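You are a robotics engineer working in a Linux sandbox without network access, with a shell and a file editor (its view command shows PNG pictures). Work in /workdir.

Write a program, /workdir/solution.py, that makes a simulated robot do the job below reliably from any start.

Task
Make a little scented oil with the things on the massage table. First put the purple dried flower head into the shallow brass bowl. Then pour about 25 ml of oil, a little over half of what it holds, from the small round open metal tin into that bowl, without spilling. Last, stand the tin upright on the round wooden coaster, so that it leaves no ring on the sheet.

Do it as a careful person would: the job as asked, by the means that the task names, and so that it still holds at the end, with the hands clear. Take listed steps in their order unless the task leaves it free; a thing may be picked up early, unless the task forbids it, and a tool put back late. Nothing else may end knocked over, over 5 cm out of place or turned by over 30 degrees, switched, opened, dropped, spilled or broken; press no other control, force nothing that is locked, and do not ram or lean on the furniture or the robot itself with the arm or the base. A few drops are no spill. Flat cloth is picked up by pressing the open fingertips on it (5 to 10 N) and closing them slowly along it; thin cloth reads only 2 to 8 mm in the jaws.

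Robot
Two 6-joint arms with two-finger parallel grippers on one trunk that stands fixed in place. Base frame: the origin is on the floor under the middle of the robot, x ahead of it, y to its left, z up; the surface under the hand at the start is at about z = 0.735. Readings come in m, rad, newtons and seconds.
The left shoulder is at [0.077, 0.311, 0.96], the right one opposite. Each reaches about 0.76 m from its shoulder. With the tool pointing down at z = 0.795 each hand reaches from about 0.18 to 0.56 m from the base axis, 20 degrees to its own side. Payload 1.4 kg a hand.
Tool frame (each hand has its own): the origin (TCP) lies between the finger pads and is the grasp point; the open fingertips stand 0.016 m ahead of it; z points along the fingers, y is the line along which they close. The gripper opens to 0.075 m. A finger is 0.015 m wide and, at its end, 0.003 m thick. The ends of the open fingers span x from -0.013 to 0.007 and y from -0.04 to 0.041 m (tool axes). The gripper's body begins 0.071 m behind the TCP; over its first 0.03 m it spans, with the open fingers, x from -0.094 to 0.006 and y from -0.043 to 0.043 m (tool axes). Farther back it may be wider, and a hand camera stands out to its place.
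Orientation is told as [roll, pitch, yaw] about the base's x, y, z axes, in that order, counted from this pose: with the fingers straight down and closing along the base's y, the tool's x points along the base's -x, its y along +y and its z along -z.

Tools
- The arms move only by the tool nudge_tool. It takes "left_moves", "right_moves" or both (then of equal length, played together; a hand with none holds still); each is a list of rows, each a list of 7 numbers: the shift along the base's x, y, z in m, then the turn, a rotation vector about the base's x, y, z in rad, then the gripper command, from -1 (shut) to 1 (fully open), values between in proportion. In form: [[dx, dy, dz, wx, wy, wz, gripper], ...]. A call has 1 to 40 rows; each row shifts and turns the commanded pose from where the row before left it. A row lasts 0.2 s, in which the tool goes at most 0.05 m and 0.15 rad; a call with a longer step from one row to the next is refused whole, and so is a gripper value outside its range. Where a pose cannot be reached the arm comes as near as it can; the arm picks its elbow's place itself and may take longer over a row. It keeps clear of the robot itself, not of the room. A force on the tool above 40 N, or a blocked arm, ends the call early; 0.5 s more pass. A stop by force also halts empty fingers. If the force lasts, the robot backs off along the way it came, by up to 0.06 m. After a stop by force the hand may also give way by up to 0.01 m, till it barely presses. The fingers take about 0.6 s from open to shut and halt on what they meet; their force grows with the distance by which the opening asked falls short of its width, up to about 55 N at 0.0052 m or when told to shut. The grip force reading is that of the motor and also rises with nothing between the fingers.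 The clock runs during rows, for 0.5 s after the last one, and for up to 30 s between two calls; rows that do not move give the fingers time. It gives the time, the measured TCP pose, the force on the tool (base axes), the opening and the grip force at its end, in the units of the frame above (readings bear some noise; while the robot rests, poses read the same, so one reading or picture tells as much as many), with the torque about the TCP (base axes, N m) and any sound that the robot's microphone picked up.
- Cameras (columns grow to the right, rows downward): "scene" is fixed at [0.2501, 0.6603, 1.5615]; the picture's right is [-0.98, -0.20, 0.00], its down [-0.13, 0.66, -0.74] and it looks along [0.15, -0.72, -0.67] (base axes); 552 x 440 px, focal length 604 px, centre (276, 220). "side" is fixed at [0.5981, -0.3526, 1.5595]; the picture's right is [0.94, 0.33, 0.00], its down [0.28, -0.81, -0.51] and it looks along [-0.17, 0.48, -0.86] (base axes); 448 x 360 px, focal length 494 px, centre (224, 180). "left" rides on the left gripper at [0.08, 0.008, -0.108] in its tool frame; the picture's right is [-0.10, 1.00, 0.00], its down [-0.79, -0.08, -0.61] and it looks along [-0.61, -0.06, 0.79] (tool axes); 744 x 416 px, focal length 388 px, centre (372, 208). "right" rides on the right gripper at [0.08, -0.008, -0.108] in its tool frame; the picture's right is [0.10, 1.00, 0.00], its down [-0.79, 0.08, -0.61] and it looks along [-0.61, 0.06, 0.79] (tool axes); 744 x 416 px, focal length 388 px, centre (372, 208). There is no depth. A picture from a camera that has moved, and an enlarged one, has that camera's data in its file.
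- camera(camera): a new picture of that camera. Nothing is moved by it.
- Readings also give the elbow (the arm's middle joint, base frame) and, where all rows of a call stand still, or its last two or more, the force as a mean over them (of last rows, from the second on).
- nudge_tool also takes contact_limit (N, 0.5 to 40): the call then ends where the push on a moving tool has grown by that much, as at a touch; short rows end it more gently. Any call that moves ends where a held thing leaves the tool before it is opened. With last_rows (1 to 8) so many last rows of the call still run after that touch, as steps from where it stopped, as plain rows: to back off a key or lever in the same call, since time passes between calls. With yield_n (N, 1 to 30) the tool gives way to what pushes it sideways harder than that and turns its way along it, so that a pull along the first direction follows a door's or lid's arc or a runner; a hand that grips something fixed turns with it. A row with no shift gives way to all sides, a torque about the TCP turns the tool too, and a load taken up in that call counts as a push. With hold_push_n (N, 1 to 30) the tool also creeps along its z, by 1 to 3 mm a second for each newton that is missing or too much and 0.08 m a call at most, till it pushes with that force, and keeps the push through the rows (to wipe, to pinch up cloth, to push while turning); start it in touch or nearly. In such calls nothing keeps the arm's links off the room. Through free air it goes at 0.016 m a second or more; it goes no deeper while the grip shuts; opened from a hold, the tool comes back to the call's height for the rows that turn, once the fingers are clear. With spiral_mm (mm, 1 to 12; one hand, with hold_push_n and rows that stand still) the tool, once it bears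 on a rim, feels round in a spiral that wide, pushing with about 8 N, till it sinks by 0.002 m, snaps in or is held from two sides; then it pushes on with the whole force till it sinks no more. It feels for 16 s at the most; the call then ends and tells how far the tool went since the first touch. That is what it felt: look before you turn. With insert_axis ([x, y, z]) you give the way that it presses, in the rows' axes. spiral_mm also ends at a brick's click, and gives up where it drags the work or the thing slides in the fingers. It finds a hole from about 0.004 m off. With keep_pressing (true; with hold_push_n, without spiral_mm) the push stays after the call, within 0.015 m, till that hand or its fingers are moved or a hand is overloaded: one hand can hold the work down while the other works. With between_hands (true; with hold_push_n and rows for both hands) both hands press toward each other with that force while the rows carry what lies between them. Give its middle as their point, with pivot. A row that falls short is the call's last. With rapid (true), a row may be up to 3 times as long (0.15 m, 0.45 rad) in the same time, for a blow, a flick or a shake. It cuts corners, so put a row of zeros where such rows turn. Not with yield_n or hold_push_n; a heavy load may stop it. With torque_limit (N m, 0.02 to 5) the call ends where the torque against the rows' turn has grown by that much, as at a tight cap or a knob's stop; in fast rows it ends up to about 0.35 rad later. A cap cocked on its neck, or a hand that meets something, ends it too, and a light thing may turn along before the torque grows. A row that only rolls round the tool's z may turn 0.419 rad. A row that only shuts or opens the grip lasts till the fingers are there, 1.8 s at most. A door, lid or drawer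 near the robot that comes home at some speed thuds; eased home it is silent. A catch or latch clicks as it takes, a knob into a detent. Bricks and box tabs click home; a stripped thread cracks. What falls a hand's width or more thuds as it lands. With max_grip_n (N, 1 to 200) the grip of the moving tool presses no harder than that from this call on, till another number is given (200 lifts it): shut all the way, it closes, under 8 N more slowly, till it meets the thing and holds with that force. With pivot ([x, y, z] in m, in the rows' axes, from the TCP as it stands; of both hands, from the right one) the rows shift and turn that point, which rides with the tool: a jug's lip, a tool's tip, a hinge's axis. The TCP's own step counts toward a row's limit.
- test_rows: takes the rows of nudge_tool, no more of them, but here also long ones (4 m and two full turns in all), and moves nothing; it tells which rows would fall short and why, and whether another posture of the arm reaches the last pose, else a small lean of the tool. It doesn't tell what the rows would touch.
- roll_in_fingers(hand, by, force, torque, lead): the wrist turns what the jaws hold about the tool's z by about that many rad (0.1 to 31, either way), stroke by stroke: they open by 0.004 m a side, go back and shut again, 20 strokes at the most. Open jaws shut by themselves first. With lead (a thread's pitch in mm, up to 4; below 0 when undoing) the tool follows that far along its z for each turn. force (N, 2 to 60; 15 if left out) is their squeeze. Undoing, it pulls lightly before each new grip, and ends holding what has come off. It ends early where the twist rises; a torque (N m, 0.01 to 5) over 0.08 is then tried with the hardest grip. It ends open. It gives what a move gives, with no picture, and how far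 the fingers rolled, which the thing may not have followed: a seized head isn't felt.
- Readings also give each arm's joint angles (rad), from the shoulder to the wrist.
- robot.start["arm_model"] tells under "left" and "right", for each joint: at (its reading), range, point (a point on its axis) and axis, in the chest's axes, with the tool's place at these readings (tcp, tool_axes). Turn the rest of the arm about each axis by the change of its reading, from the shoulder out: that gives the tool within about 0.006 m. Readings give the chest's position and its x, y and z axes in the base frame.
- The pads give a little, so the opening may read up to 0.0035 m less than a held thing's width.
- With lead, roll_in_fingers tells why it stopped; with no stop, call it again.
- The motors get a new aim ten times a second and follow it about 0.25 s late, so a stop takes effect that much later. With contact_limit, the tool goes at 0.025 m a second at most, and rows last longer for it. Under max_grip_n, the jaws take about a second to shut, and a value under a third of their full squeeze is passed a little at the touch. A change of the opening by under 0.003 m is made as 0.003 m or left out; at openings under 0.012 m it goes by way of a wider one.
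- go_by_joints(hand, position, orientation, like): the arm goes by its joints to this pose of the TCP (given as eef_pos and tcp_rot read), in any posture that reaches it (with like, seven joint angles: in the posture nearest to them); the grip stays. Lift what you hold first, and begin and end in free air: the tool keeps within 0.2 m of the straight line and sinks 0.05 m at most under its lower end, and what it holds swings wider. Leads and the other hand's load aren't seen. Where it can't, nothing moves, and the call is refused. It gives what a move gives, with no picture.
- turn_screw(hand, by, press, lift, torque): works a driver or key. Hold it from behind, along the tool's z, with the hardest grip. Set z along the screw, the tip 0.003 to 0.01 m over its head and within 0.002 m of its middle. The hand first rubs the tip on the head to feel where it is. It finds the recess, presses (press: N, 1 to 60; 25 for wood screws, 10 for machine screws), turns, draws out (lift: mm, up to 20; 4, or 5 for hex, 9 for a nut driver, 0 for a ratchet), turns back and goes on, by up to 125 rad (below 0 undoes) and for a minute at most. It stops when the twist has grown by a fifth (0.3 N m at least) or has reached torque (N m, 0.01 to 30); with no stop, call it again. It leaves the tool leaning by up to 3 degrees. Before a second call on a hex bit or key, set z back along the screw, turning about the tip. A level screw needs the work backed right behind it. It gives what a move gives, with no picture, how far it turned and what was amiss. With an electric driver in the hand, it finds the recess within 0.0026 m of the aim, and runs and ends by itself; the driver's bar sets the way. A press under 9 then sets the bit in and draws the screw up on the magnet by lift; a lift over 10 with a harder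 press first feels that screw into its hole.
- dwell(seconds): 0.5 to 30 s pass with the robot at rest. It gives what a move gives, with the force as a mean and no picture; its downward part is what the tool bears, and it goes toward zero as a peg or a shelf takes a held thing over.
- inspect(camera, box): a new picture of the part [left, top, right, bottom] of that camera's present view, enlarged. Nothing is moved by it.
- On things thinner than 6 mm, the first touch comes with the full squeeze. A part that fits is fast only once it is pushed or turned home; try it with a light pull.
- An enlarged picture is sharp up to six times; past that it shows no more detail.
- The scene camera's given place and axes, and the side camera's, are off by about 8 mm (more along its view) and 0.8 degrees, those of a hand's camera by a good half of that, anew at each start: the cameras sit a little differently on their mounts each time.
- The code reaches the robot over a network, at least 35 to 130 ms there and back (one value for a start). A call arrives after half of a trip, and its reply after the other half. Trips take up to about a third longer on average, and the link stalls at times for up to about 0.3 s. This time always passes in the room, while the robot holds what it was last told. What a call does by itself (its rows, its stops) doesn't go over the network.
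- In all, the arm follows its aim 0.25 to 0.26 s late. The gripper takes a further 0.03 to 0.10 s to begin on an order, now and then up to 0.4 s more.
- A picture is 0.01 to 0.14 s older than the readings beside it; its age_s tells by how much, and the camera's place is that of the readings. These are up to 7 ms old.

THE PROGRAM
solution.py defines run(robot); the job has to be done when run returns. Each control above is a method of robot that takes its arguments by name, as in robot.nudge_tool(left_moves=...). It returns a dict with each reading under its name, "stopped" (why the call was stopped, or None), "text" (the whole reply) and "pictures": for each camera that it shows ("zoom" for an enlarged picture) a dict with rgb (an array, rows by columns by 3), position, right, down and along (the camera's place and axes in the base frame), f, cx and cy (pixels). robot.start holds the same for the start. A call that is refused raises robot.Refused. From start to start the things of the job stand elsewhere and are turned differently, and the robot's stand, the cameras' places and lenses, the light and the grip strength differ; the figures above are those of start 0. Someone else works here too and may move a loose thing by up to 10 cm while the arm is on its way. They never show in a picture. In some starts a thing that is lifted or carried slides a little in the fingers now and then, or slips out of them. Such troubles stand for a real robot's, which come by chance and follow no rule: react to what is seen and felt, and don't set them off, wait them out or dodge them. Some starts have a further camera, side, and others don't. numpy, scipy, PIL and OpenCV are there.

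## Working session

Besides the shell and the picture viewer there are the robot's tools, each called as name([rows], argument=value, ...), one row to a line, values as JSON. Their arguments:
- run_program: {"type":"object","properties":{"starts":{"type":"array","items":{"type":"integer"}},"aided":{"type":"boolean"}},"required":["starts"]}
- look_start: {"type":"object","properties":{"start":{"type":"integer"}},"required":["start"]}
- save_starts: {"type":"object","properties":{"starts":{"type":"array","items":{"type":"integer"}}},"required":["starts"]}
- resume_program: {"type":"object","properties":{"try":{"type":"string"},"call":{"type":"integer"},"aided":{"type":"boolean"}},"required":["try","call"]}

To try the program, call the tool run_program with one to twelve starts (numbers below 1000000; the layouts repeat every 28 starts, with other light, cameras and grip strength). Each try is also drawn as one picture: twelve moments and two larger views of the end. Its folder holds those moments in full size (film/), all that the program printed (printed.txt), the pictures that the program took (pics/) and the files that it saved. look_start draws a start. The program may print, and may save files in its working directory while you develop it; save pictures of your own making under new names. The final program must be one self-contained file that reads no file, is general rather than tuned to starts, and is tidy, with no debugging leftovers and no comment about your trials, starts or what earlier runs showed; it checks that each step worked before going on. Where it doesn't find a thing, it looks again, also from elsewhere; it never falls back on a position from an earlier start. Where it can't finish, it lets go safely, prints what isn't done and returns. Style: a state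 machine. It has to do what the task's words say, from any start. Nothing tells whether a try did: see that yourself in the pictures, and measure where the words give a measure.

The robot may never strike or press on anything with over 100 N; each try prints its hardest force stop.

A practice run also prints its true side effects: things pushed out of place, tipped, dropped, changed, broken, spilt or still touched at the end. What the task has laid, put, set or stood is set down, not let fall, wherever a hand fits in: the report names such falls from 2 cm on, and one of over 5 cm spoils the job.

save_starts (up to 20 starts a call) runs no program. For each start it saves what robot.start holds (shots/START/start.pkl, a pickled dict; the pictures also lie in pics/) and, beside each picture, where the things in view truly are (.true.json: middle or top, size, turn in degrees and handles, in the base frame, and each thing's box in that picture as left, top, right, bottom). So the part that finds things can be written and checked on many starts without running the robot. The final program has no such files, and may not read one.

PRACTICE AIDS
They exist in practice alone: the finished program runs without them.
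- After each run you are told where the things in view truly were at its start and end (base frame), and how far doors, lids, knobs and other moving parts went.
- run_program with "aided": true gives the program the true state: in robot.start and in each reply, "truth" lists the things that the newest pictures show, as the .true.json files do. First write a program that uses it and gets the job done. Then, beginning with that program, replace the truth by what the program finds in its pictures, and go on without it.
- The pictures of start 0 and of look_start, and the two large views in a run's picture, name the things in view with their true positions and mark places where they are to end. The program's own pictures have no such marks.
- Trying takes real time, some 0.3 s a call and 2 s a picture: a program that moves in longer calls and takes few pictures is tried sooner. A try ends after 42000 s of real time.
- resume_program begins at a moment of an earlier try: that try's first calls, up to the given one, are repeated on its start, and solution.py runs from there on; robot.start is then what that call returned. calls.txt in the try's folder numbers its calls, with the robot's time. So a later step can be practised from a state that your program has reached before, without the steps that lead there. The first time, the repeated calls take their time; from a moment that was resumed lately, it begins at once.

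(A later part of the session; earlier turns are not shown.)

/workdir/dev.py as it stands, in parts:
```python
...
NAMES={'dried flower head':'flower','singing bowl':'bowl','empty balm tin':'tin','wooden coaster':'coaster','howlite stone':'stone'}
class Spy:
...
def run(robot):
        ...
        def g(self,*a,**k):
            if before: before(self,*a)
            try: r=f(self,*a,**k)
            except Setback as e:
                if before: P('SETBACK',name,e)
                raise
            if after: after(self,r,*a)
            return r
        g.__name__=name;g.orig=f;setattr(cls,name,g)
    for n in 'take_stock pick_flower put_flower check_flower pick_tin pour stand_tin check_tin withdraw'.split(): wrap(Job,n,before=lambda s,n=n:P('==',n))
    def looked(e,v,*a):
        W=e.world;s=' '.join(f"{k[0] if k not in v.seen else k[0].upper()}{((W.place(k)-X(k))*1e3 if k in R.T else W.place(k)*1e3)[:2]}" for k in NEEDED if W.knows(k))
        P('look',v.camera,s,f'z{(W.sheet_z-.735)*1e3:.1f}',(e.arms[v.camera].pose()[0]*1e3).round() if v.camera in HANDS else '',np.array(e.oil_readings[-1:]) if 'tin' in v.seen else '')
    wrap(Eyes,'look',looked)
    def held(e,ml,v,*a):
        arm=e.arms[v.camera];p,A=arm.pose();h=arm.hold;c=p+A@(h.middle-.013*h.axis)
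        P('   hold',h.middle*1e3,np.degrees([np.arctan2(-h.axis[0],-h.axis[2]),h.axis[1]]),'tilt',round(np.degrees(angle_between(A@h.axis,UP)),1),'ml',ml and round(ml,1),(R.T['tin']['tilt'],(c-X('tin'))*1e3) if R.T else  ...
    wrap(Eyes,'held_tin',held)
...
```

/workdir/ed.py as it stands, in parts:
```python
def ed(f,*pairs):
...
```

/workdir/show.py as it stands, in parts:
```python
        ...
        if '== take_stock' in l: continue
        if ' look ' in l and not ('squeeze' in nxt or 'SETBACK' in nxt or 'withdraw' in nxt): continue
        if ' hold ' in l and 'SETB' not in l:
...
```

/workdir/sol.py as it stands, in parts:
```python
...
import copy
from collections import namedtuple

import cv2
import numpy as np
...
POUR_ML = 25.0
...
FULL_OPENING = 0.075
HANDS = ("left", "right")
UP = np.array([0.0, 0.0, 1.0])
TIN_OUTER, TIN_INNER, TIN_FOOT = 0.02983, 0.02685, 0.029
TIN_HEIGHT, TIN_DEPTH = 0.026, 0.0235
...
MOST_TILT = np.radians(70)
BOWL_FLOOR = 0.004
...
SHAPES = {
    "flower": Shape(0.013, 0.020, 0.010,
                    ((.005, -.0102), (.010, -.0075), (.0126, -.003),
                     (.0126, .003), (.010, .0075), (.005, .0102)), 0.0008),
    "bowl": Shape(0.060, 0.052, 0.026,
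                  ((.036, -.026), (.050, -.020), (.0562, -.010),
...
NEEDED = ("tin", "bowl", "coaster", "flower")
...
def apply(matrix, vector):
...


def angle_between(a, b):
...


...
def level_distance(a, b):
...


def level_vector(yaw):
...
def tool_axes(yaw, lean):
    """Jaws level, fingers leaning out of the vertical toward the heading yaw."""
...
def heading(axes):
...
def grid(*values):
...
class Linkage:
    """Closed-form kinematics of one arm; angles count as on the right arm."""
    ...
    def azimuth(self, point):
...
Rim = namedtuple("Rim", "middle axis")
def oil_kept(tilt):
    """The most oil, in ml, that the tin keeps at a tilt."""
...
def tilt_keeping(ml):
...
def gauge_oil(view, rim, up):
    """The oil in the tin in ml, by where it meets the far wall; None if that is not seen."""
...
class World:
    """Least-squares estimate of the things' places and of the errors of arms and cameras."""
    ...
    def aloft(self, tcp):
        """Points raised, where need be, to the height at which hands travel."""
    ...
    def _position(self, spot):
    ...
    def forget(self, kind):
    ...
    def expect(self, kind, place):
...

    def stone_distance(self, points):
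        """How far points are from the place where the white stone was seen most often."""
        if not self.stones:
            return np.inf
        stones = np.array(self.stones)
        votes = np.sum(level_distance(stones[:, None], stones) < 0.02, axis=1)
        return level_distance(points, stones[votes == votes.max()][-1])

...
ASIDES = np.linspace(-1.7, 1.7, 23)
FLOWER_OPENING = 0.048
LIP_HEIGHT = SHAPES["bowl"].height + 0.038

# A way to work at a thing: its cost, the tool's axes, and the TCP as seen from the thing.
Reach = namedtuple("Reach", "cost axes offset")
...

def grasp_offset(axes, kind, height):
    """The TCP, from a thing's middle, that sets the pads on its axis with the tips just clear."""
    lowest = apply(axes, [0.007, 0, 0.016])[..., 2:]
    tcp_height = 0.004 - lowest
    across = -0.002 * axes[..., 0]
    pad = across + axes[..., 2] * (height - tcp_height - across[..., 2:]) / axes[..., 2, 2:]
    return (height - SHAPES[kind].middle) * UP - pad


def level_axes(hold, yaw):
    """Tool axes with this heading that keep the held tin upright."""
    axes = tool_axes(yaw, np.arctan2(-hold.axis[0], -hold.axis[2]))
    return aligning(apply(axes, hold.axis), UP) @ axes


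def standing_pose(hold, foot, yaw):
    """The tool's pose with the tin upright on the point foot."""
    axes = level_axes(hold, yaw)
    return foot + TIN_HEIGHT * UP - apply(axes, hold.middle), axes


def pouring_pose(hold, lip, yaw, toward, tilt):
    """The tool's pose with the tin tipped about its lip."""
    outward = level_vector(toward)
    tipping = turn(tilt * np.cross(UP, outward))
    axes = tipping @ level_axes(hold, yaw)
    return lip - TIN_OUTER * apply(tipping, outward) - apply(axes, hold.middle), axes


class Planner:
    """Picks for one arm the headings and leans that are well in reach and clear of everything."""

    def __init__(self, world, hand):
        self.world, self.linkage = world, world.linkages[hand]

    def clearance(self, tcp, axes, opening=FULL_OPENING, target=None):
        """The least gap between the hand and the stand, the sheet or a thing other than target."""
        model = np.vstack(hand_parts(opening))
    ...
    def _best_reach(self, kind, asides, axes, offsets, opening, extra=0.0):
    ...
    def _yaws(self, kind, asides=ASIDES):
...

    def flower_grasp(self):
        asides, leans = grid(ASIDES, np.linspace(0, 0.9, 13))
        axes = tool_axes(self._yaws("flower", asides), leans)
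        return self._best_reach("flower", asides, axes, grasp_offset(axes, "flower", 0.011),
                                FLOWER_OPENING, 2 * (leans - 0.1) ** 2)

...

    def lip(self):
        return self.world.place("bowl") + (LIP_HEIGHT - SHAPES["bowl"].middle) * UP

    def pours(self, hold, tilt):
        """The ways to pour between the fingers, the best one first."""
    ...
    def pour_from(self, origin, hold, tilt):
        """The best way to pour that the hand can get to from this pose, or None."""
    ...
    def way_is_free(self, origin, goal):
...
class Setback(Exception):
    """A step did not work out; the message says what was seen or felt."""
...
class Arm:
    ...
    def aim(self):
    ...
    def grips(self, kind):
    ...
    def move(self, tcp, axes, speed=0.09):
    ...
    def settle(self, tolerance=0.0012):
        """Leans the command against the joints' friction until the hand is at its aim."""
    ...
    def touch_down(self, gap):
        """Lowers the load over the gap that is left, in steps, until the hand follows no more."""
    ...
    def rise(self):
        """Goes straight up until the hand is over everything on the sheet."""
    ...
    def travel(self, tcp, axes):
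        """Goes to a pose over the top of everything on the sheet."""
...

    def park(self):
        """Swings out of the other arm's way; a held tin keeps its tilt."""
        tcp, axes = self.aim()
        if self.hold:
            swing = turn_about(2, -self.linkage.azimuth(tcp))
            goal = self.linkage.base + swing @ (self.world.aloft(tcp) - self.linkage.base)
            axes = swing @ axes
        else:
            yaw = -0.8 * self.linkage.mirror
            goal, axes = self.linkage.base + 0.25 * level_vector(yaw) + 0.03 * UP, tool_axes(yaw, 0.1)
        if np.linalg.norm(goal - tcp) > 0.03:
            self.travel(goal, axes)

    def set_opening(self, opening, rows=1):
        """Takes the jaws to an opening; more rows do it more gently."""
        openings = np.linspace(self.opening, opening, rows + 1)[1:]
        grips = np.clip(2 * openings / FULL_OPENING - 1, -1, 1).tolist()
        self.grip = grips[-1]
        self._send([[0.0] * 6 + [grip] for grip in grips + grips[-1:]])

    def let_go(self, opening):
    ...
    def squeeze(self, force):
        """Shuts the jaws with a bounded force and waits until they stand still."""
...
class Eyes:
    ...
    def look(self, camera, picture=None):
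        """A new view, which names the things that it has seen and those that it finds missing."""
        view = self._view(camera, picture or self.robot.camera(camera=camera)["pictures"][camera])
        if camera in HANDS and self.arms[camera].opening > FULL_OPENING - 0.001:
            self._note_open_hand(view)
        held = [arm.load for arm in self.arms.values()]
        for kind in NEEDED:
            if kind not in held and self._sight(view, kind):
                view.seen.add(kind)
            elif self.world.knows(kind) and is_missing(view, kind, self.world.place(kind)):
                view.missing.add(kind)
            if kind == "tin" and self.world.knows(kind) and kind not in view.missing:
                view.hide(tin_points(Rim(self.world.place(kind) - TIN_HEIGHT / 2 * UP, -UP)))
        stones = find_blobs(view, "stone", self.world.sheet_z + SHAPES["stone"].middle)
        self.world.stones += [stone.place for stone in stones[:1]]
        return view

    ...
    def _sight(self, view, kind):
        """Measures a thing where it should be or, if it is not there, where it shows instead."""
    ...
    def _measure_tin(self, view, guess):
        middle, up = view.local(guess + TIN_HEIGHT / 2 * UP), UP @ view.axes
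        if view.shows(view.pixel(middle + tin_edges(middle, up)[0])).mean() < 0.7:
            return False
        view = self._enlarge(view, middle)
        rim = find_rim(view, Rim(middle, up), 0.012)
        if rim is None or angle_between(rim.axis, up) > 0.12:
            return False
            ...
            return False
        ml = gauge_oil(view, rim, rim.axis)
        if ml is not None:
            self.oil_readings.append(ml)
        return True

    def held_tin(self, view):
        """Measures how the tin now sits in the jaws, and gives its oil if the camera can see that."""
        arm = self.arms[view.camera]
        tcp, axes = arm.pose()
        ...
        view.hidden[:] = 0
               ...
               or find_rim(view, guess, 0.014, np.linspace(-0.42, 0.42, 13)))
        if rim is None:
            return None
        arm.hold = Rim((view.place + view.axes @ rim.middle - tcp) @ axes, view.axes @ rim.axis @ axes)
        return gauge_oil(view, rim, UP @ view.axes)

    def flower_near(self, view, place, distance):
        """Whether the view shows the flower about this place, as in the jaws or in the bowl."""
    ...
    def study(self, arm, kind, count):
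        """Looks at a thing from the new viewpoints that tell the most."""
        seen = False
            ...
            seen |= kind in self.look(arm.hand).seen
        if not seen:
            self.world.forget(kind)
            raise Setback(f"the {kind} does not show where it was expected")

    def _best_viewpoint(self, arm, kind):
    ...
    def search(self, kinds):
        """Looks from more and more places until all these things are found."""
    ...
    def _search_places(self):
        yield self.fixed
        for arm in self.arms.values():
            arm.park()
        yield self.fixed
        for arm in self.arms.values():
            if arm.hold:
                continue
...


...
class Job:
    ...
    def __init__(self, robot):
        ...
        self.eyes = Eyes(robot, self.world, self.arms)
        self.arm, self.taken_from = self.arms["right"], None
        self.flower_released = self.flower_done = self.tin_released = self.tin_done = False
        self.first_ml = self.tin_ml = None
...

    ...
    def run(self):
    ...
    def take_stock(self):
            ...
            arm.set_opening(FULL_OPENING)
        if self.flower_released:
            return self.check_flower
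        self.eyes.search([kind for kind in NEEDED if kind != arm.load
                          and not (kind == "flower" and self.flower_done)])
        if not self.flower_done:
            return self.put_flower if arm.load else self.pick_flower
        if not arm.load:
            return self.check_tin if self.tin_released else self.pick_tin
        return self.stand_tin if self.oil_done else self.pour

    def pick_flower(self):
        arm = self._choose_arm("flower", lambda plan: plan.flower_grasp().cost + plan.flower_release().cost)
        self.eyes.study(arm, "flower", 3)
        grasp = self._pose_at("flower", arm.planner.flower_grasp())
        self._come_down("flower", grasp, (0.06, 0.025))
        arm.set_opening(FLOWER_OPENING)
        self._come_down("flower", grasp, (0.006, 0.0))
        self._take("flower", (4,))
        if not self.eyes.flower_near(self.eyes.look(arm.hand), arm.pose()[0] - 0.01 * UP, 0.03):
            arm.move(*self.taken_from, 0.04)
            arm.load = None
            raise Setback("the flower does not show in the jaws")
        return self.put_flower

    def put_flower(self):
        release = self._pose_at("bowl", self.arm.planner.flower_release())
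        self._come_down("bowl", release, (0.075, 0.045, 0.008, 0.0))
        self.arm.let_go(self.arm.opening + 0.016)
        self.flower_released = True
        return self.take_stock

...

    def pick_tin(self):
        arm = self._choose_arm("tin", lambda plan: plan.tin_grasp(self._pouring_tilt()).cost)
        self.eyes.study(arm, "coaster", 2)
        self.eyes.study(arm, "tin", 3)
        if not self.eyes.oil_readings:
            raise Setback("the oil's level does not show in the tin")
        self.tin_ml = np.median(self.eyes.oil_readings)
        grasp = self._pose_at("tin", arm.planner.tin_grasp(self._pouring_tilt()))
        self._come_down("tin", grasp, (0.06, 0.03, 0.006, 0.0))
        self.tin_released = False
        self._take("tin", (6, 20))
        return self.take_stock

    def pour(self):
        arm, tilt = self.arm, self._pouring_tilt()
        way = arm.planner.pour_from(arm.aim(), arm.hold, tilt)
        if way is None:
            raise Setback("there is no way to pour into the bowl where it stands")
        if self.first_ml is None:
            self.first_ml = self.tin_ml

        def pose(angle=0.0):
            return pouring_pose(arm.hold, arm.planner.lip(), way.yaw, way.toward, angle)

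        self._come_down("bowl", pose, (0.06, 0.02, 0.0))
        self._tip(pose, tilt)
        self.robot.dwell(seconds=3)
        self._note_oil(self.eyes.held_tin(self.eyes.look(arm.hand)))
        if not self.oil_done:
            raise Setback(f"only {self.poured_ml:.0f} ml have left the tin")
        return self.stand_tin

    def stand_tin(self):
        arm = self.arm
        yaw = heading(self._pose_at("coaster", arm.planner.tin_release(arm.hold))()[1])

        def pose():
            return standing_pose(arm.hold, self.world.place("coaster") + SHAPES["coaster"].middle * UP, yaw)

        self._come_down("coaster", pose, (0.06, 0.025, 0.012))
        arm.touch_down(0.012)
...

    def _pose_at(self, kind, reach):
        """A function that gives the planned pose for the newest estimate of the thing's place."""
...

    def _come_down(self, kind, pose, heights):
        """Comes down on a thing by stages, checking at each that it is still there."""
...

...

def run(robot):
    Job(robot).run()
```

```bash
cd /workdir && cp sol.py sol_009.py && python3 - <<'E'
from ed import ed
ed('src/d_world.py',
('''    def stone_distance(self, points):''','''    def supposing(self, kind, place):
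        """A copy of the world in which a thing stands at this place."""
        world = copy.copy(self)
        world.spots = dict(self.spots)
        world.expect(kind, place)
        return world

    def free_places(self, kind):
        """Places with room for a thing; they lie between things that were seen, so on the table."""
        seen = np.unique([self._position(sighting.spot) for sighting in self.sightings], axis=0)
        places = np.vstack([seen] + [np.linspace(*pair, 5)[1:-1] for pair in combinations(seen, 2)])
        gaps = [level_distance(places, self.place(name)) - SHAPES[name].radius for name in self.spots]
        gap = np.minimum(np.min(gaps, axis=0, initial=1), self.stone_distance(places) - 0.02)
        return places[np.broadcast_to(gap > SHAPES[kind].radius + 0.015, len(places))]

    def stone_distance(self, points):'''))
ed('src/a_geom.py',('from collections import namedtuple\n','from collections import namedtuple\nfrom itertools import combinations\n'))
ed('src/e_plan.py',
('''LIP_HEIGHT = SHAPES["bowl"].height + 0.038
''','''LIP_HEIGHT = SHAPES["bowl"].height + 0.038
NEW_GRIP_COST = 100.0
'''),
('''def grasp_offset(axes, kind, height):''','''def level_axes''','''def grasp_offset(axes, kind):
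    """The TCP, from a thing's middle, that sets the pads on its axis with the tips just clear."""
    height = {"flower": 0.010, "tin": 0.016}[kind]
    tcp_height = 0.003 - apply(axes, [0.007, 0, 0.016])[..., 2:]
    across = -(0.002 + 0.004 * axes[..., 2, :1] * (kind == "flower")) * axes[..., 0]
    pad = across + axes[..., 2] * (height - tcp_height - across[..., 2:]) / axes[..., 2, 2:]
    return (height - SHAPES[kind].middle) * UP - pad


def pad_overlap(hold):
    """How far down the held tin's wall the pads reach."""
    return min((0.016 - hold.middle[2]) / -hold.axis[2],
               (0.007 - hold.middle[0]) / max(-hold.axis[0], 0.1))


'''),
('''def standing_pose(hold, foot, yaw):''','''def pouring_pose''',''),
('''class Planner:''','''def standing_pose(hold, foot, yaw, tilt):
    """The tool's pose with the tin on the point foot, tipped back on its heel for more reach."""
    heel = np.asarray(tilt)[..., None]
    back = TIN_OUTER + TIN_HEIGHT * np.sin(heel) - 0.005 * (heel > 0)
    lip = foot + TIN_HEIGHT * np.cos(heel) * UP - back * level_vector(yaw)
    return pouring_pose(hold, lip, yaw, yaw + np.pi, heel)


class Planner:'''),
('''    def flower_grasp(self):''','''    def lip(self):''','''    def grasp(self, kind, tilt):
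        """The best grasp, with the cost of the steps after it; tilt is that of the pouring."""
        if kind == "flower":
            options = [(self.flower_grasp(), None)]
        else:
            options = map(self._tin_grasp, np.linspace(0, 0.92, 24))
        return min((grasp._replace(cost=grasp.cost + self.later_cost(hold, tilt))
                    if np.isfinite(grasp.cost) else grasp for grasp, hold in options),
                   key=lambda grasp: grasp.cost)

    def later_cost(self, hold, tilt):
        """The cost of the steps left for the flower, or for the tin in this hold."""
        if hold is None:
            return min(self.flower_release().cost, NEW_GRIP_COST)
        pouring = self.pours(hold, tilt)[0].cost if tilt else 0.0
        return min(pouring + self.tin_release(hold, "coaster").cost, NEW_GRIP_COST)

    def flower_grasp(self):
        asides, leans = grid(ASIDES, np.linspace(-0.3, 0.9, 17))
        axes = tool_axes(self._yaws("flower", asides), leans)
        return self._best_reach("flower", asides, axes, grasp_offset(axes, "flower"),
                                FLOWER_OPENING, 2 * (leans - 0.1) ** 2)

    def flower_release(self):
        asides, leans, shifts, gaps = grid(ASIDES[1::2], np.linspace(0, 1, 11), (0, 0.012, 0.024),
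                                           (0.003, 0.014, 0.03))
        yaws = self._yaws("bowl", asides)
        axes = tool_axes(yaws, leans)
        heights = gaps + BOWL_FLOOR + SHAPES["flower"].middle - SHAPES["bowl"].middle
        offsets = shifts[:, None] * level_vector(yaws) + heights[:, None] * UP - 0.01 * axes[..., 2]
        return self._best_reach("bowl", asides, axes, offsets, FLOWER_OPENING,
                                2 * (leans - 0.2) ** 2 + 80 * shifts + (gaps / 0.007) ** 2)

    def _tin_grasp(self, lean):
        axes = tool_axes(self._yaws("tin"), lean)
        grasp = self._best_reach("tin", ASIDES, axes, grasp_offset(axes, "tin"), FULL_OPENING,
                                 6 * (lean - 0.25) ** 2)
        return grasp, Rim((TIN_HEIGHT / 2 * UP - grasp.offset) @ grasp.axes, UP @ grasp.axes)

    def tin_release(self, hold, kind):
        """The best way to stand the tin on the coaster, or at the place given to the tin itself."""
        asides, tilts = grid(ASIDES, (0, 0.08, 0.16, 0.24, 0.32))
        offsets, axes = standing_pose(hold, self.footing(kind) - self.world.place(kind),
                                      self._yaws(kind, asides), tilts)
        return self._best_reach(kind, asides, axes, offsets, FULL_OPENING, 50 * tilts)

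    def footing(self, kind):
        return self.world.place(kind) + SHAPES[kind].middle * (-UP if kind == "tin" else UP)

'''))
ed('src/f_arm.py',
('''    def park(self):''','''    def set_opening''','''    def turn_to(self, inward, radius, lean):
        """Goes to a pose high over the sheet, turned inward by an angle; a held tin stays upright."""
        if self.hold:
            yaw = max(inward, -0.3) * self.linkage.mirror
            offset, axes = 0.42 * level_vector(yaw) - 0.11 * UP, level_axes(self.hold, yaw)
        else:
            yaw = inward * self.linkage.mirror
            offset, axes = radius * level_vector(yaw) + 0.02 * UP, tool_axes(yaw, lean)
        if np.linalg.norm(self.linkage.base + offset - self.aim()[0]) > 0.03:
            self.travel(self.linkage.base + offset, axes)

    def park(self):
        self.turn_to(-0.8, 0.25, 0.1)

'''))
ed('src/g_eyes.py',
('''        for kind in NEEDED:
            if kind not in held and self._sight(view, kind):''','''        for kind in [kind for kind in NEEDED if kind not in held]:
            if self._sight(view, kind):'''),
('''        for arm in self.arms.values():
            if arm.hold:
                continue
''','''            arm.park()


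''','''        for arm in sorted(self.arms.values(), key=lambda arm: bool(arm.load)):
            for pose in ((.0, .26, .0), (.6, .26, .0), (.5, .36, .2), (-.2, .36, .2)):
                arm.turn_to(*pose)
                yield [arm.hand] + self.fixed
'''))
ed('src/h_job.py',
('''        self.arm, self.taken_from = self.arms["right"], None
''','''        self.arm = self.arms["right"]
'''),
('''        if self.flower_released:
            return self.check_flower
        self.eyes.search''','''    def put_flower(self):''','''        if self.flower_released:
            return self.check_flower
        self.world.forget(arm.load)
        self.eyes.search([kind for kind in NEEDED if kind != arm.load
                          and not (kind == "flower" and self.flower_done)])
        if arm.load and not self._grip_serves():
            return self.set_aside
        if not self.flower_done:
            return self.put_flower if arm.load else self.pick_flower
        if not arm.load:
            return self.check_tin if self.tin_released else self.pick_tin
        return self.stand_tin if self.oil_done else self.pour

    def pick_flower(self):
        arm = self._choose_arm("flower")
        self.eyes.study(arm, "flower", 3)
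        grasp = self._pose_at("flower", arm.planner.flower_grasp())
        self._come_down("flower", grasp, (0.06,), FLOWER_OPENING)
        arm.set_opening(FLOWER_OPENING)
        self._come_down("flower", grasp, (0.025, 0.006, 0.0), FLOWER_OPENING)
        taken_from = grasp()
        self._take("flower", (4,))
        if not self.eyes.flower_near(self.eyes.look(arm.hand), arm.pose()[0] - 0.01 * UP, 0.03):
            arm.move(*taken_from, 0.04)
            arm.let_go(FLOWER_OPENING)
            raise Setback("the flower does not show in the jaws")
        return self.take_stock

'''),
('''(0.075, 0.045, 0.008, 0.0))''','''(0.075, 0.045, 0.008, 0.0), FLOWER_OPENING)'''),
('''    def pick_tin(self):''','''    def _pose_at''','''    def pick_tin(self):
        self._note_oil()
        arm = self._choose_arm("tin")
        self.eyes.study(arm, "coaster", 2)
        self._study_tin(3)
        if self.tin_ml is None:
            raise Setback("the oil's level does not show in the tin")
        grasp = self._pose_at("tin", arm.planner.grasp("tin", self._pouring_tilt()))
        self._come_down("tin", grasp, (0.06, 0.03, 0.006, 0.0))
        self._take("tin", (6, 20))
        return self.take_stock

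    def pour(self):
        arm, tilt = self.arm, self._pouring_tilt()
        way = arm.planner.pour_from(arm.aim(), arm.hold, tilt)
        if way is None:
            return self.set_aside

        def pose(angle=0.0):
            return pouring_pose(arm.hold, arm.planner.lip(), way.yaw, way.toward, angle)

        self._come_down("bowl", pose, (0.06, 0.02, 0.0))
        self.first_ml = self.first_ml or self.tin_ml
        self._tip(pose, tilt)
        self.last_tilt, self.tin_ml = tilt, oil_kept(tilt - self.extra_tilt)
        self.robot.dwell(seconds=3)
        self.eyes.oil_readings.clear()
        self.eyes.held_tin(self.eyes.look(arm.hand))
        self._check_oil()
        return self.take_stock

    def stand_tin(self):
        self._stand_on("coaster")
        self.tin_released = True
        return self.take_stock

    def check_tin(self):
        self._study_tin(2)
        self.tin_released = False
        self._check_oil()
        offset = level_distance(self.world.place("tin"), self.world.place("coaster"))
        if offset > 0.012:
            raise Setback(f"the tin stands {1000 * offset:.0f} mm off the coaster's middle")
        self.tin_done = True
        return self.withdraw

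    def set_aside(self):
        """Sets the load down where either hand can take it with a grip that serves."""
        kind, tilt = self.arm.load, self._pouring_tilt()
        options = [(cost + min(Planner(world, hand).grasp(kind, tilt).cost for hand in HANDS), world)
                   for cost, world in self._ways_to_set_down()]
        cost, world = min(options, key=lambda option: option[0], default=(np.inf, None))
        if cost >= NEW_GRIP_COST:
            self.world.spots.clear()
            raise Setback(f"neither arm can take the {kind} to where it has to go")
        self._set_down(world.place(kind))
        raise Setback(f"the {kind} had to be set down for a new grip")

    def withdraw(self):
        """Sets down what is still held and takes the hand away."""
        if self.arm.load:
            for _, world in self._ways_to_set_down()[:1]:
                self._set_down(world.place(self.arm.load))
        self.arm.park()

    # ------------------------------------------------------------ parts of states

    def _choose_arm(self, kind):
        costs = {arm: arm.planner.grasp(kind, self._pouring_tilt()).cost for arm in self.arms.values()}
        best, other = sorted(costs, key=costs.get)
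        if not np.isfinite(costs[best]):
            self.world.spots.clear()
            raise Setback(f"neither hand gets at the {kind}")
        self.arm = best
        other.park()
        return best

    def _grip_serves(self):
        """Whether the load sits deep enough in the jaws and can be taken where it has to go."""
        arm = self.arm
        if arm.hold and not self.oil_done and pad_overlap(arm.hold) < 0.009:
            return False
        return arm.planner.later_cost(arm.hold, self._pouring_tilt()) < NEW_GRIP_COST

    def _ways_to_set_down(self):
        """The cost and the world that result from each free place in reach, the best one first."""
        arm, ways = self.arm, []
        self.world.forget(arm.load)
        for camera in self.eyes.fixed:
            self.eyes.look(camera)
        for place in self.world.free_places(arm.load):
            planner = Planner(self.world.supposing(arm.load, place), arm.hand)
            reach = planner.tin_release(arm.hold, "tin") if arm.hold else planner.flower_grasp()
            if np.isfinite(reach.cost):
                ways.append((reach.cost + 10 * level_distance(place, arm.pose()[0]), planner.world))
        return sorted(ways, key=lambda way: way[0])

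    def _set_down(self, place):
        arm = self.arm
        self.world.expect(arm.load, place)
        if arm.hold:
            self._stand_on("tin")
        else:
            pose = self._pose_at("flower", arm.planner.flower_grasp())
            self._come_down("flower", pose, (0.06, 0.003), FLOWER_OPENING)
            arm.let_go(FLOWER_OPENING)

    def _stand_on(self, kind):
        arm = self.arm
        axes = self._pose_at(kind, arm.planner.tin_release(arm.hold, kind))()[1]
        yaw, tilt = heading(axes), np.round(angle_between(axes @ arm.hold.axis, UP), 3)
        self._come_down(kind, lambda: standing_pose(arm.hold, arm.planner.footing(kind), yaw, tilt),
                        (0.06, 0.025, 0.012))
        arm.touch_down(0.012)
        self.world.expect("tin", self.world.place(kind))
        self.eyes.oil_readings.clear()
        arm.let_go(FULL_OPENING)

'''),
('''    def _come_down(self, kind, pose, heights):''','''def run(robot)''','''    def _come_down(self, kind, pose, heights, opening=FULL_OPENING):
        """Comes down on a thing by stages, checking at each that it is still there and free."""
        arm, planned = self.arm, self.world.place(kind)
        for height in heights:
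            tcp, axes = pose()
            if height > 0.05:
                arm.travel(self.world.aloft(tcp + height * UP), axes)
                self._watch(kind, planned, self.eyes.fixed)
            elif arm.planner.clearance(tcp, axes, opening, kind) < 0:
                raise Setback(f"there is no longer room for the hand at the {kind}")
            else:
                arm.move(tcp + height * UP, axes, 0.02)
                arm.settle()
                self._watch(kind, planned)

    def _watch(self, kind, planned, other_cameras=()):
        """Checks that the hand still has its load and that the things have stayed in place."""
        arm = self.arm
        if arm.load and not arm.grips(arm.load):
            raise Setback(f"the jaws no longer hold the {arm.load}")
        views = [self.eyes.look(camera) for camera in (*other_cameras, arm.hand)]
        if arm.hold:
            self.eyes.held_tin(views[-1])
        for name in NEEDED:
            if any(name in view.missing for view in views) and not any(name in view.seen for view in views):
                self.world.forget(name)
                raise Setback(f"the {name} does not show where it was")
        if level_distance(self.world.place(kind), planned) > 0.012:
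            raise Setback(f"the {kind} is not where it was")

    def _take(self, kind, forces):
        arm = self.arm
        for force in forces:
            arm.squeeze(force)
        if not arm.grips(kind):
            raise Setback(f"the jaws shut to {1000 * arm.opening:.0f} mm, which is not the {kind}")
        tcp, axes = arm.pose()
        if kind == "tin":
            arm.hold = Rim((self.world.place(kind) + TIN_HEIGHT / 2 * UP - tcp) @ axes, UP @ axes)
        arm.load = kind
        self.world.forget(kind)
        arm.rise()
        if arm.hold:
            self.eyes.held_tin(self.eyes.look(arm.hand))

    def _study(self, kind, count):
        if not self.eyes.study(self.arm, kind, count):
            self.world.forget(kind)
            raise Setback(f"the {kind} does not show where it was expected")

    def _study_tin(self, count):
        self._study("tin", count)
        self._note_oil()

    def _pouring_tilt(self):
        """The tilt that lets out just short of the measure, since oil cannot be taken back."""
        if self.oil_done:
            return 0.0
        full = self.first_ml or self.tin_ml or 1.6 * POUR_ML
        return min(tilt_keeping(full - POUR_ML + self.ML_HELD_BACK) + self.extra_tilt, MOST_TILT)

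    def _tip(self, pose, tilt):
        """Tips the tin by stages, watching the bowl and the grip, and always rights it again."""
        arm, planned, upright = self.arm, self.world.place("bowl"), pose()
        try:
            for stage in np.linspace(tilt_keeping(self.tin_ml) - 0.1, tilt - 0.05, 5):
                arm.move(*pose(stage), 0.02)
                self._watch("bowl", planned)
                upright = pose()
            arm.move(*pose(tilt), 0.02)
            arm.settle()
            self.robot.dwell(seconds=6)
        finally:
            arm.move(*upright, 0.06)

    def _note_oil(self):
        """Takes in the readings of the oil's level; after pouring they tell if the tilt fell short."""
        if not self.eyes.oil_readings:
            return
        ml = np.median(self.eyes.oil_readings)
        if not self.last_tilt:
            self.tin_ml = ml
        elif ml > self.tin_ml:
            self.tin_ml = ml
            self.extra_tilt = np.clip(self.last_tilt - tilt_keeping(ml), 0, 0.2)

    def _check_oil(self):
        self._note_oil()
        if not self.oil_done:
            raise Setback(f"only {self.poured_ml:.0f} ml have left the tin")


'''),
('''        self.eyes.study(arm, "flower", 3)''','''        self._study("flower", 3)'''))
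ed('src/g_eyes.py',
('''        """Looks at a thing from the new viewpoints that tell the most."""''','''        """Looks at a thing from the new viewpoints that tell the most; says if it was seen."""'''),
('''        if not seen:
            self.world.forget(kind)
            raise Setback(f"the {kind} does not show where it was expected")
''','''        return seen
'''),
('''        ml = gauge_oil(view, rim, rim.axis)
        if ml is not None:
            self.oil_readings.append(ml)
        return True
''','''        self._gauge(view, rim, rim.axis)
        return True

    def _gauge(self, view, rim, up):
        ml = gauge_oil(view, rim, up) if angle_between(rim.axis, up) < 0.1 else None
        if ml is not None:
            self.oil_readings.append(ml)
'''),
('''"""Measures how the tin now sits in the jaws, and gives its oil if the camera can see that."""''','''"""Measures how the tin now sits in the jaws, and its oil if the camera can see that."""'''),
('''        if rim is None:
            return None
        arm.hold = Rim((view.place + view.axes @ rim.middle - tcp) @ axes, view.axes @ rim.axis @ axes)
        return gauge_oil(view, rim, UP @ view.axes)
''','''        if rim is not None:
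            arm.hold = Rim((view.place + view.axes @ rim.middle - tcp) @ axes, view.axes @ rim.axis @ axes)
            self._gauge(view, rim, UP @ view.axes)
'''))
ed('dev.py',
("pour stand_tin check_tin withdraw","pour stand_tin check_tin set_aside withdraw"),
("'ml',ml and round(ml,1)","'ml',len(e.oil_readings),np.array(e.oil_readings[-1:]),'ov',round(pad_overlap(h)*1e3)"),
("if 'tin' in v.seen else '')","if 'tin' in v.seen else '','MISSING %s'%v.missing if v.missing else '')"))
ed('show.py',("if ' look ' in l and not (","if ' look ' in l and not ('MISSING' in l or "))
E
sh mk.sh && cat sol.py dev.py > solution.py && python3 -c "import solution"
cat > t7.py <<'E'
# planner on layouts with one thing moved, before or after the grasp
from sol import *
import pickle,json,time,sys
from t1 import NAMES
TILT=np.radians(52.5)
def desc(pl,k,r):
    a=(heading(r.axes)-pl.linkage.azimuth(pl.world.place(k))+np.pi)%(2*np.pi)-np.pi
    return f'{k[:2]} c{r.cost:.1f} a{a:+.1f} l{np.arccos(-r.axes[2,2]):.2f}'
def load(s):
    d=pickle.load(open(f'shots/{s}/start.pkl','rb'));T={}
    for c in d['pictures']:
        for t in json.load(open(f'shots/{s}/pics/000_{c}.true.json'))['things']: T[NAMES.get(t['name'],t['name'])]=np.array(t['centre'])
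    return d,T
def world(d,T,kinds):
    W=World({h:Linkage(h,d) for h in HANDS},d['pictures'])
    for k in kinds: W.expect(k,T[k])
    if 'stone' in T: W.stones.append(T['stone'])
    return W
def plan(d,T):
    W=world(d,T,NEEDED);G={h:Planner(W,h).grasp('flower',TILT) for h in HANDS};hf=min(G,key=lambda h:G[h].cost);pl=Planner(W,hf);gf=G[hf];rf=pl.flower_release()
    o=f"{hf[0]} {desc(pl,'flower',gf)} {desc(pl,'bowl',rf)} {pl.way_is_free((T['flower']+gf.offset,gf.axes),(T['bowl']+rf.offset,rf.axes))}| "
    W=world(d,T,NEEDED[:3]);G={h:Planner(W,h).grasp('tin',TILT) for h in HANDS};h=min(G,key=lambda h:G[h].cost);pl=Planner(W,h);g=G[h];o+=f"{h[0]} {desc(pl,'tin',g)}"
    hold=Rim((.013*UP-g.offset)@g.axes,UP@g.axes);W.forget('tin');po=pl.pour_from((T['tin']+g.offset,g.axes),hold,TILT);rl=pl.tin_release(hold,'coaster')
    o+=f" pour {po and round(po.cost,1)} {desc(pl,'coaster',rl)} {po and pl.way_is_free(pouring_pose(hold,pl.lip(),po.yaw,po.toward,0),(T['coaster']+rl.offset,rl.axes))}"
    return o,max(gf.cost,g.cost),h,hold
if __name__=='__main__':
  rng=np.random.default_rng(int(sys.argv[1]));n=bad=0
  for s in range(int(sys.argv[1])%2,18,2):
    d,T0=load(s);o,c,h,hold=plan(d,T0);print(s,o,flush=True)
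    for k in NEEDED*2:
        while 1:
            p=T0[k]+rng.uniform(.05,.1)*level_vector(rng.uniform(0,6.3))
            if p[0]>.22+SHAPES[k].radius and min(np.hypot(p[0]-.06,abs(p[1])-.3),9)<.73 and all(level_distance(p,T0[j])>SHAPES[k].radius+SHAPES[j].radius+.015 for j in SHAPES if j!=k and j in T0): break
        T=dict(T0);T[k]=p;o,c,_,_=plan(d,T);late=Planner(world(d,T,('bowl','coaster')),h).later_cost(hold,TILT);n+=1
        if c>20 or late>20 or 'False' in o or 'None' in o: bad+=1;print('   ',k,p[:2].round(2),o,'late',round(late,1),flush=True)
  print(n,bad)
E
(python3 t7.py 0 > o0.txt 2>&1 & python3 t7.py 1 > o1.txt 2>&1; wait); cat o0.txt o1.txt
```

```text
0 l fl c2.1 a+0.5 l0.15 bo c1.9 a+0.0 l0.30 True| r ti c4.9 a+0.0 l0.88 pour 0.6 co c0.2 a+0.0 l0.88 True
2 r fl c2.1 a+0.0 l0.37 bo c1.9 a+0.0 l0.30 True| r ti c1.6 a+0.0 l0.52 pour 1.1 co c0.1 a+0.0 l0.52 True
    coaster [ 0.72 -0.11] r fl c2.1 a+0.0 l0.37 bo c1.9 a+0.0 l0.30 True| r ti c4.6 a+0.0 l0.88 pour 0.6 co c0.5 a+0.2 l0.88 True late 100.0
4 l fl c1.9 a+0.0 l0.07 bo c1.9 a+0.0 l0.30 True| r ti c0.9 a+0.0 l0.24 pour 0.9 co c0.0 a+0.0 l0.24 True
6 l fl c2.9 a+0.5 l0.45 bo c1.9 a+0.0 l0.30 True| l ti c2.1 a+0.6 l0.60 pour 1.1 co c0.1 a+0.0 l0.60 True
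8 r fl c2.1 a+0.3 l0.23 bo c1.9 a+0.0 l0.30 True| r ti c1.5 a+0.9 l0.32 pour 0.9 co c0.0 a+0.0 l0.32 True
10 l fl c2.0 a+0.0 l0.07 bo c1.9 a+0.0 l0.30 True| r ti c2.5 a+1.1 l0.32 pour 0.9 co c0.0 a+0.0 l0.32 True
12 l fl c1.9 a+0.0 l0.07 bo c1.9 a+0.0 l0.30 True| r ti c2.2 a+0.0 l0.60 pour 1.3 co c0.1 a+0.0 l0.60 True
    bowl [0.48 0.16] l fl c1.9 a+0.0 l0.07 bo c1.9 a+0.0 l0.30 True| r ti c3.1 a+0.0 l0.68 pour 1.9 co c0.0 a+0.0 l0.68 True late 100.0
    coaster [ 0.72 -0.04] l fl c1.9 a+0.0 l0.07 bo c1.9 a+0.0 l0.30 True| r ti c11.4 a+0.0 l0.92 pour 0.9 co c5.3 a+0.0 l1.00 True late 100.0
14 l fl c2.3 a-0.3 l0.15 bo c2.2 a+0.0 l0.40 True| r ti c1.2 a+0.0 l0.56 pour 0.6 co c0.0 a+0.0 l0.56 True
16 r fl c2.0 a+0.2 l0.07 bo c1.9 a+0.0 l0.30 True| r ti c1.4 a+1.1 l0.20 pour 0.9 co c0.0 a+0.0 l0.20 True
72 3
1 r fl c1.9 a+0.0 l0.15 bo c1.9 a+0.0 l0.30 True| r ti c1.6 a+0.6 l0.52 pour 0.9 co c0.1 a+0.0 l0.52 True
3 l fl c1.9 a+0.0 l0.07 bo c1.9 a+0.0 l0.30 True| r ti c3.0 a+0.0 l0.72 pour 1.5 co c0.1 a+0.0 l0.72 True
5 r fl c2.7 a+0.5 l0.45 bo c1.9 a+0.0 l0.30 True| r ti c1.2 a-0.2 l0.40 pour 0.9 co c0.1 a+0.0 l0.40 True
7 r fl c2.0 a+0.0 l0.23 bo c1.9 a+0.0 l0.30 True| r ti c0.9 a+0.0 l0.28 pour 0.9 co c0.0 a+0.0 l0.28 True
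9 l fl c1.9 a+0.0 l0.07 bo c1.9 a+0.0 l0.30 True| r ti c2.5 a+0.0 l0.76 pour 0.6 co c0.1 a+0.0 l0.76 True
11 r fl c1.9 a+0.0 l0.15 bo c1.9 a+0.0 l0.30 True| r ti c5.6 a+0.9 l0.00 pour 0.9 co c1.4 a-1.7 l0.00 True
    coaster [ 0.59 -0.07] r fl c1.9 a+0.0 l0.15 bo c1.9 a+0.0 l0.30 True| r ti c103.3 a+0.9 l0.00 pour 0.9 co cinf a-1.7 l0.00 False late 100.0
13 r fl c2.0 a+0.0 l0.30 bo c1.9 a+0.0 l0.30 True| r ti c1.8 a-0.2 l0.60 pour 0.9 co c0.1 a+0.0 l0.60 True
15 l fl c2.0 a-0.2 l0.07 bo c1.9 a+0.0 l0.30 True| l ti c1.1 a+0.0 l0.44 pour 0.9 co c0.0 a+0.0 l0.44 True
17 r fl c1.9 a+0.0 l0.15 bo c1.9 a+0.0 l0.30 True| r ti c3.4 a+0.0 l0.80 pour 0.9 co c0.4 a-0.5 l0.80 True
    coaster [ 0.77 -0.22] r fl c1.9 a+0.0 l0.15 bo c1.9 a+0.0 l0.30 True| r ti c18.0 a+0.0 l0.84 pour 0.9 co c14.5 a-0.3 l1.08 True late 100.0
72 2
```

run_program(starts=[6,8,9,10,11,12], aided=true)

```text
start 6: the program ran to its end; ended at 294 s after 202 calls; force stops 0; side effects: none; picture: runs/010_start6/film.png
truly, at the start (base frame, m): dried flower head middle [0.622, 0.15, 0.745], turned -24.0 degrees; singing bowl middle [0.525, 0.082, 0.761], turned 73.0 degrees; empty balm tin middle [0.426, -0.016, 0.748], turned -8.0 degrees; wooden coaster middle [0.489, -0.149, 0.744], turned 75.0 degrees
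truly, at the end (base frame, m): dried flower head middle [0.575, 0.02, 0.749], turned -31.0 degrees; singing bowl middle [0.57, 0.024, 0.761], turned 71.0 degrees; empty balm tin middle [0.489, -0.15, 0.766], turned -14.0 degrees; wooden coaster middle [0.489, -0.149, 0.744], turned 75.0 degrees; face cushion middle [0.15, -0.714, 0.723]; face cradle middle [0.158, -0.705, 0.677], turned to 0.0 degrees (shut -15.0, open 20.0)
truly, parts that move: face cradle turns from -15 (shut) to 20 (open) degrees: 0 at the start, 0 to 0 on the way, 0 at the end
Done (about 24 ml poured)

start 8: the program ran to its end; ended at 345 s after 214 calls; force stops 0; side effects: none; picture: runs/010_start8/film.png
truly, at the start (base frame, m): dried flower head middle [0.263, 0.173, 0.745], turned -64.0 degrees; singing bowl middle [0.429, -0.128, 0.761], turned -161.0 degrees; empty balm tin middle [0.271, -0.237, 0.748], turned 28.0 degrees; wooden coaster middle [0.583, -0.163, 0.744], turned 111.0 degrees; howlite stone middle [0.379, 0.15, 0.746], turned 0.0 degrees
truly, at the end (base frame, m): dried flower head middle [0.429, -0.131, 0.749], turned -127.0 degrees; singing bowl middle [0.429, -0.128, 0.761], turned -161.0 degrees; empty balm tin middle [0.586, -0.162, 0.766], turned -46.0 degrees; wooden coaster middle [0.583, -0.163, 0.744], turned 111.0 degrees; neck pillow middle [0.31, 0.76, 0.841]; knee bolster middle [0.5, 0.7, 0.85]; howlite stone middle [0.379, 0.15, 0.746], turned 0.0 degrees
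pick_tin: the right arm stopped: right hand out of reach, approached as far as the arm can: row 9 (row 9: the arm would meet the robot's body; short by 0.009 m and 0.035 rad)
Done (about 24 ml poured)

start 9: the program ran to its end; ended at 425 s after 256 calls; force stops 0; side effects: none; picture: runs/010_start9/film.png
truly, at the start (base frame, m): dried flower head middle [0.394, 0.147, 0.745], turned 150.0 degrees; singing bowl middle [0.39, -0.13, 0.761], turned -52.0 degrees; empty balm tin middle [0.467, -0.39, 0.748], turned 13.0 degrees; wooden coaster middle [0.721, -0.312, 0.744], turned -134.0 degrees; howlite stone middle [0.54, 0.083, 0.746], turned 0.0 degrees
truly, at the end (base frame, m): dried flower head middle [0.391, -0.136, 0.749], turned 104.0 degrees; singing bowl middle [0.39, -0.13, 0.761], turned -52.0 degrees; empty balm tin middle [0.725, -0.311, 0.766], turned 29.0 degrees; wooden coaster middle [0.721, -0.312, 0.744], turned -134.0 degrees; neck pillow middle [0.31, 0.81, 0.841]
truly, parts that move: cradle clamp lever turns from 0 (shut) to 80 (open) degrees: 0 at the start, 0 to 0 on the way, 0 at the end
pick_tin: the tin does not show where it was
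pick_tin: the tin does not show where it was
Done (about 24 ml poured)

start 10: the program ran to its end; ended at 303 s after 192 calls; force stops 0; side effects: flower head broken; picture: runs/010_start10/film.png
truly, at the start (base frame, m): dried flower head middle [0.303, 0.274, 0.745], turned -115.0 degrees; singing bowl middle [0.412, -0.022, 0.761], turned -3.0 degrees; empty balm tin middle [0.255, -0.186, 0.748], turned 179.0 degrees; wooden coaster middle [0.578, -0.178, 0.744], turned 117.0 degrees; howlite stone middle [0.469, 0.2, 0.746], turned 0.0 degrees
truly, at the end (base frame, m): dried flower head middle [0.417, -0.027, 0.749], turned -157.0 degrees; singing bowl middle [0.412, -0.022, 0.761], turned -3.0 degrees; empty balm tin middle [0.577, -0.179, 0.766], turned 91.0 degrees; wooden coaster middle [0.578, -0.178, 0.744], turned 117.0 degrees; howlite stone middle [0.469, 0.2, 0.746], turned 0.0 degrees
Done (about 24 ml poured)

start 11: the program ran to its end; ended at 105 s after 100 calls; force stops 0; side effects: none; picture: runs/010_start11/film.png
truly, at the start (base frame, m): dried flower head middle [0.296, 0.093, 0.745], turned 135.0 degrees; singing bowl middle [0.323, -0.093, 0.761], turned 89.0 degrees; empty balm tin middle [0.243, -0.27, 0.748], turned 38.0 degrees; wooden coaster middle [0.537, -0.095, 0.744], turned -59.0 degrees; knee bolster middle [0.45, 0.7, 0.85]; howlite stone middle [0.368, 0.15, 0.746], turned 0.0 degrees; neck pillow middle [0.26, 0.76, 0.841]
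truly, at the end (base frame, m): dried flower head middle [0.324, -0.092, 0.749], turned 134.0 degrees; singing bowl middle [0.323, -0.093, 0.761], turned 89.0 degrees; empty balm tin middle [0.243, -0.27, 0.748], turned 38.0 degrees; wooden coaster middle [0.537, -0.095, 0.744], turned -59.0 degrees; neck pillow middle [0.26, 0.76, 0.841]; knee bolster middle [0.45, 0.7, 0.85]; howlite stone middle [0.368, 0.15, 0.746], turned 0.0 degrees
pick_tin: neither hand gets at the tin
pick_tin: neither hand gets at the tin
pick_tin: neither hand gets at the tin
pick_tin: neither hand gets at the tin
pick_tin: neither hand gets at the tin
pick_tin: neither hand gets at the tin
pick_tin: neither hand gets at the tin
pick_tin: neither hand gets at the tin
pick_tin: neither hand gets at the tin
pick_tin: neither hand gets at the tin
pick_tin: neither hand gets at the tin
pick_tin: neither hand gets at the tin
pick_tin: neither hand gets at the tin
pick_tin: neither hand gets at the tin
Not done: oil poured, tin on the coaster (about 0 ml poured)

start 12: the program ran to its end; ended at 325 s after 197 calls; force stops 0; side effects: none; picture: runs/010_start12/film.png
truly, at the start (base frame, m): dried flower head middle [0.332, 0.306, 0.745], turned -114.0 degrees; singing bowl middle [0.388, 0.124, 0.761], turned 129.0 degrees; empty balm tin middle [0.484, -0.073, 0.748], turned 9.0 degrees; wooden coaster middle [0.64, -0.079, 0.744], turned -82.0 degrees; howlite stone middle [0.54, 0.346, 0.746], turned 0.0 degrees
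truly, at the end (base frame, m): dried flower head middle [0.389, 0.119, 0.749], turned -159.0 degrees; singing bowl middle [0.388, 0.124, 0.761], turned 129.0 degrees; empty balm tin middle [0.641, -0.079, 0.766], turned 2.0 degrees; wooden coaster middle [0.64, -0.079, 0.744], turned -82.0 degrees; neck pillow middle [0.31, 0.81, 0.841]; howlite stone middle [0.54, 0.346, 0.746], turned 0.0 degrees; knee bolster middle [0.5, 0.75, 0.85]
Done (about 24 ml poured)
```

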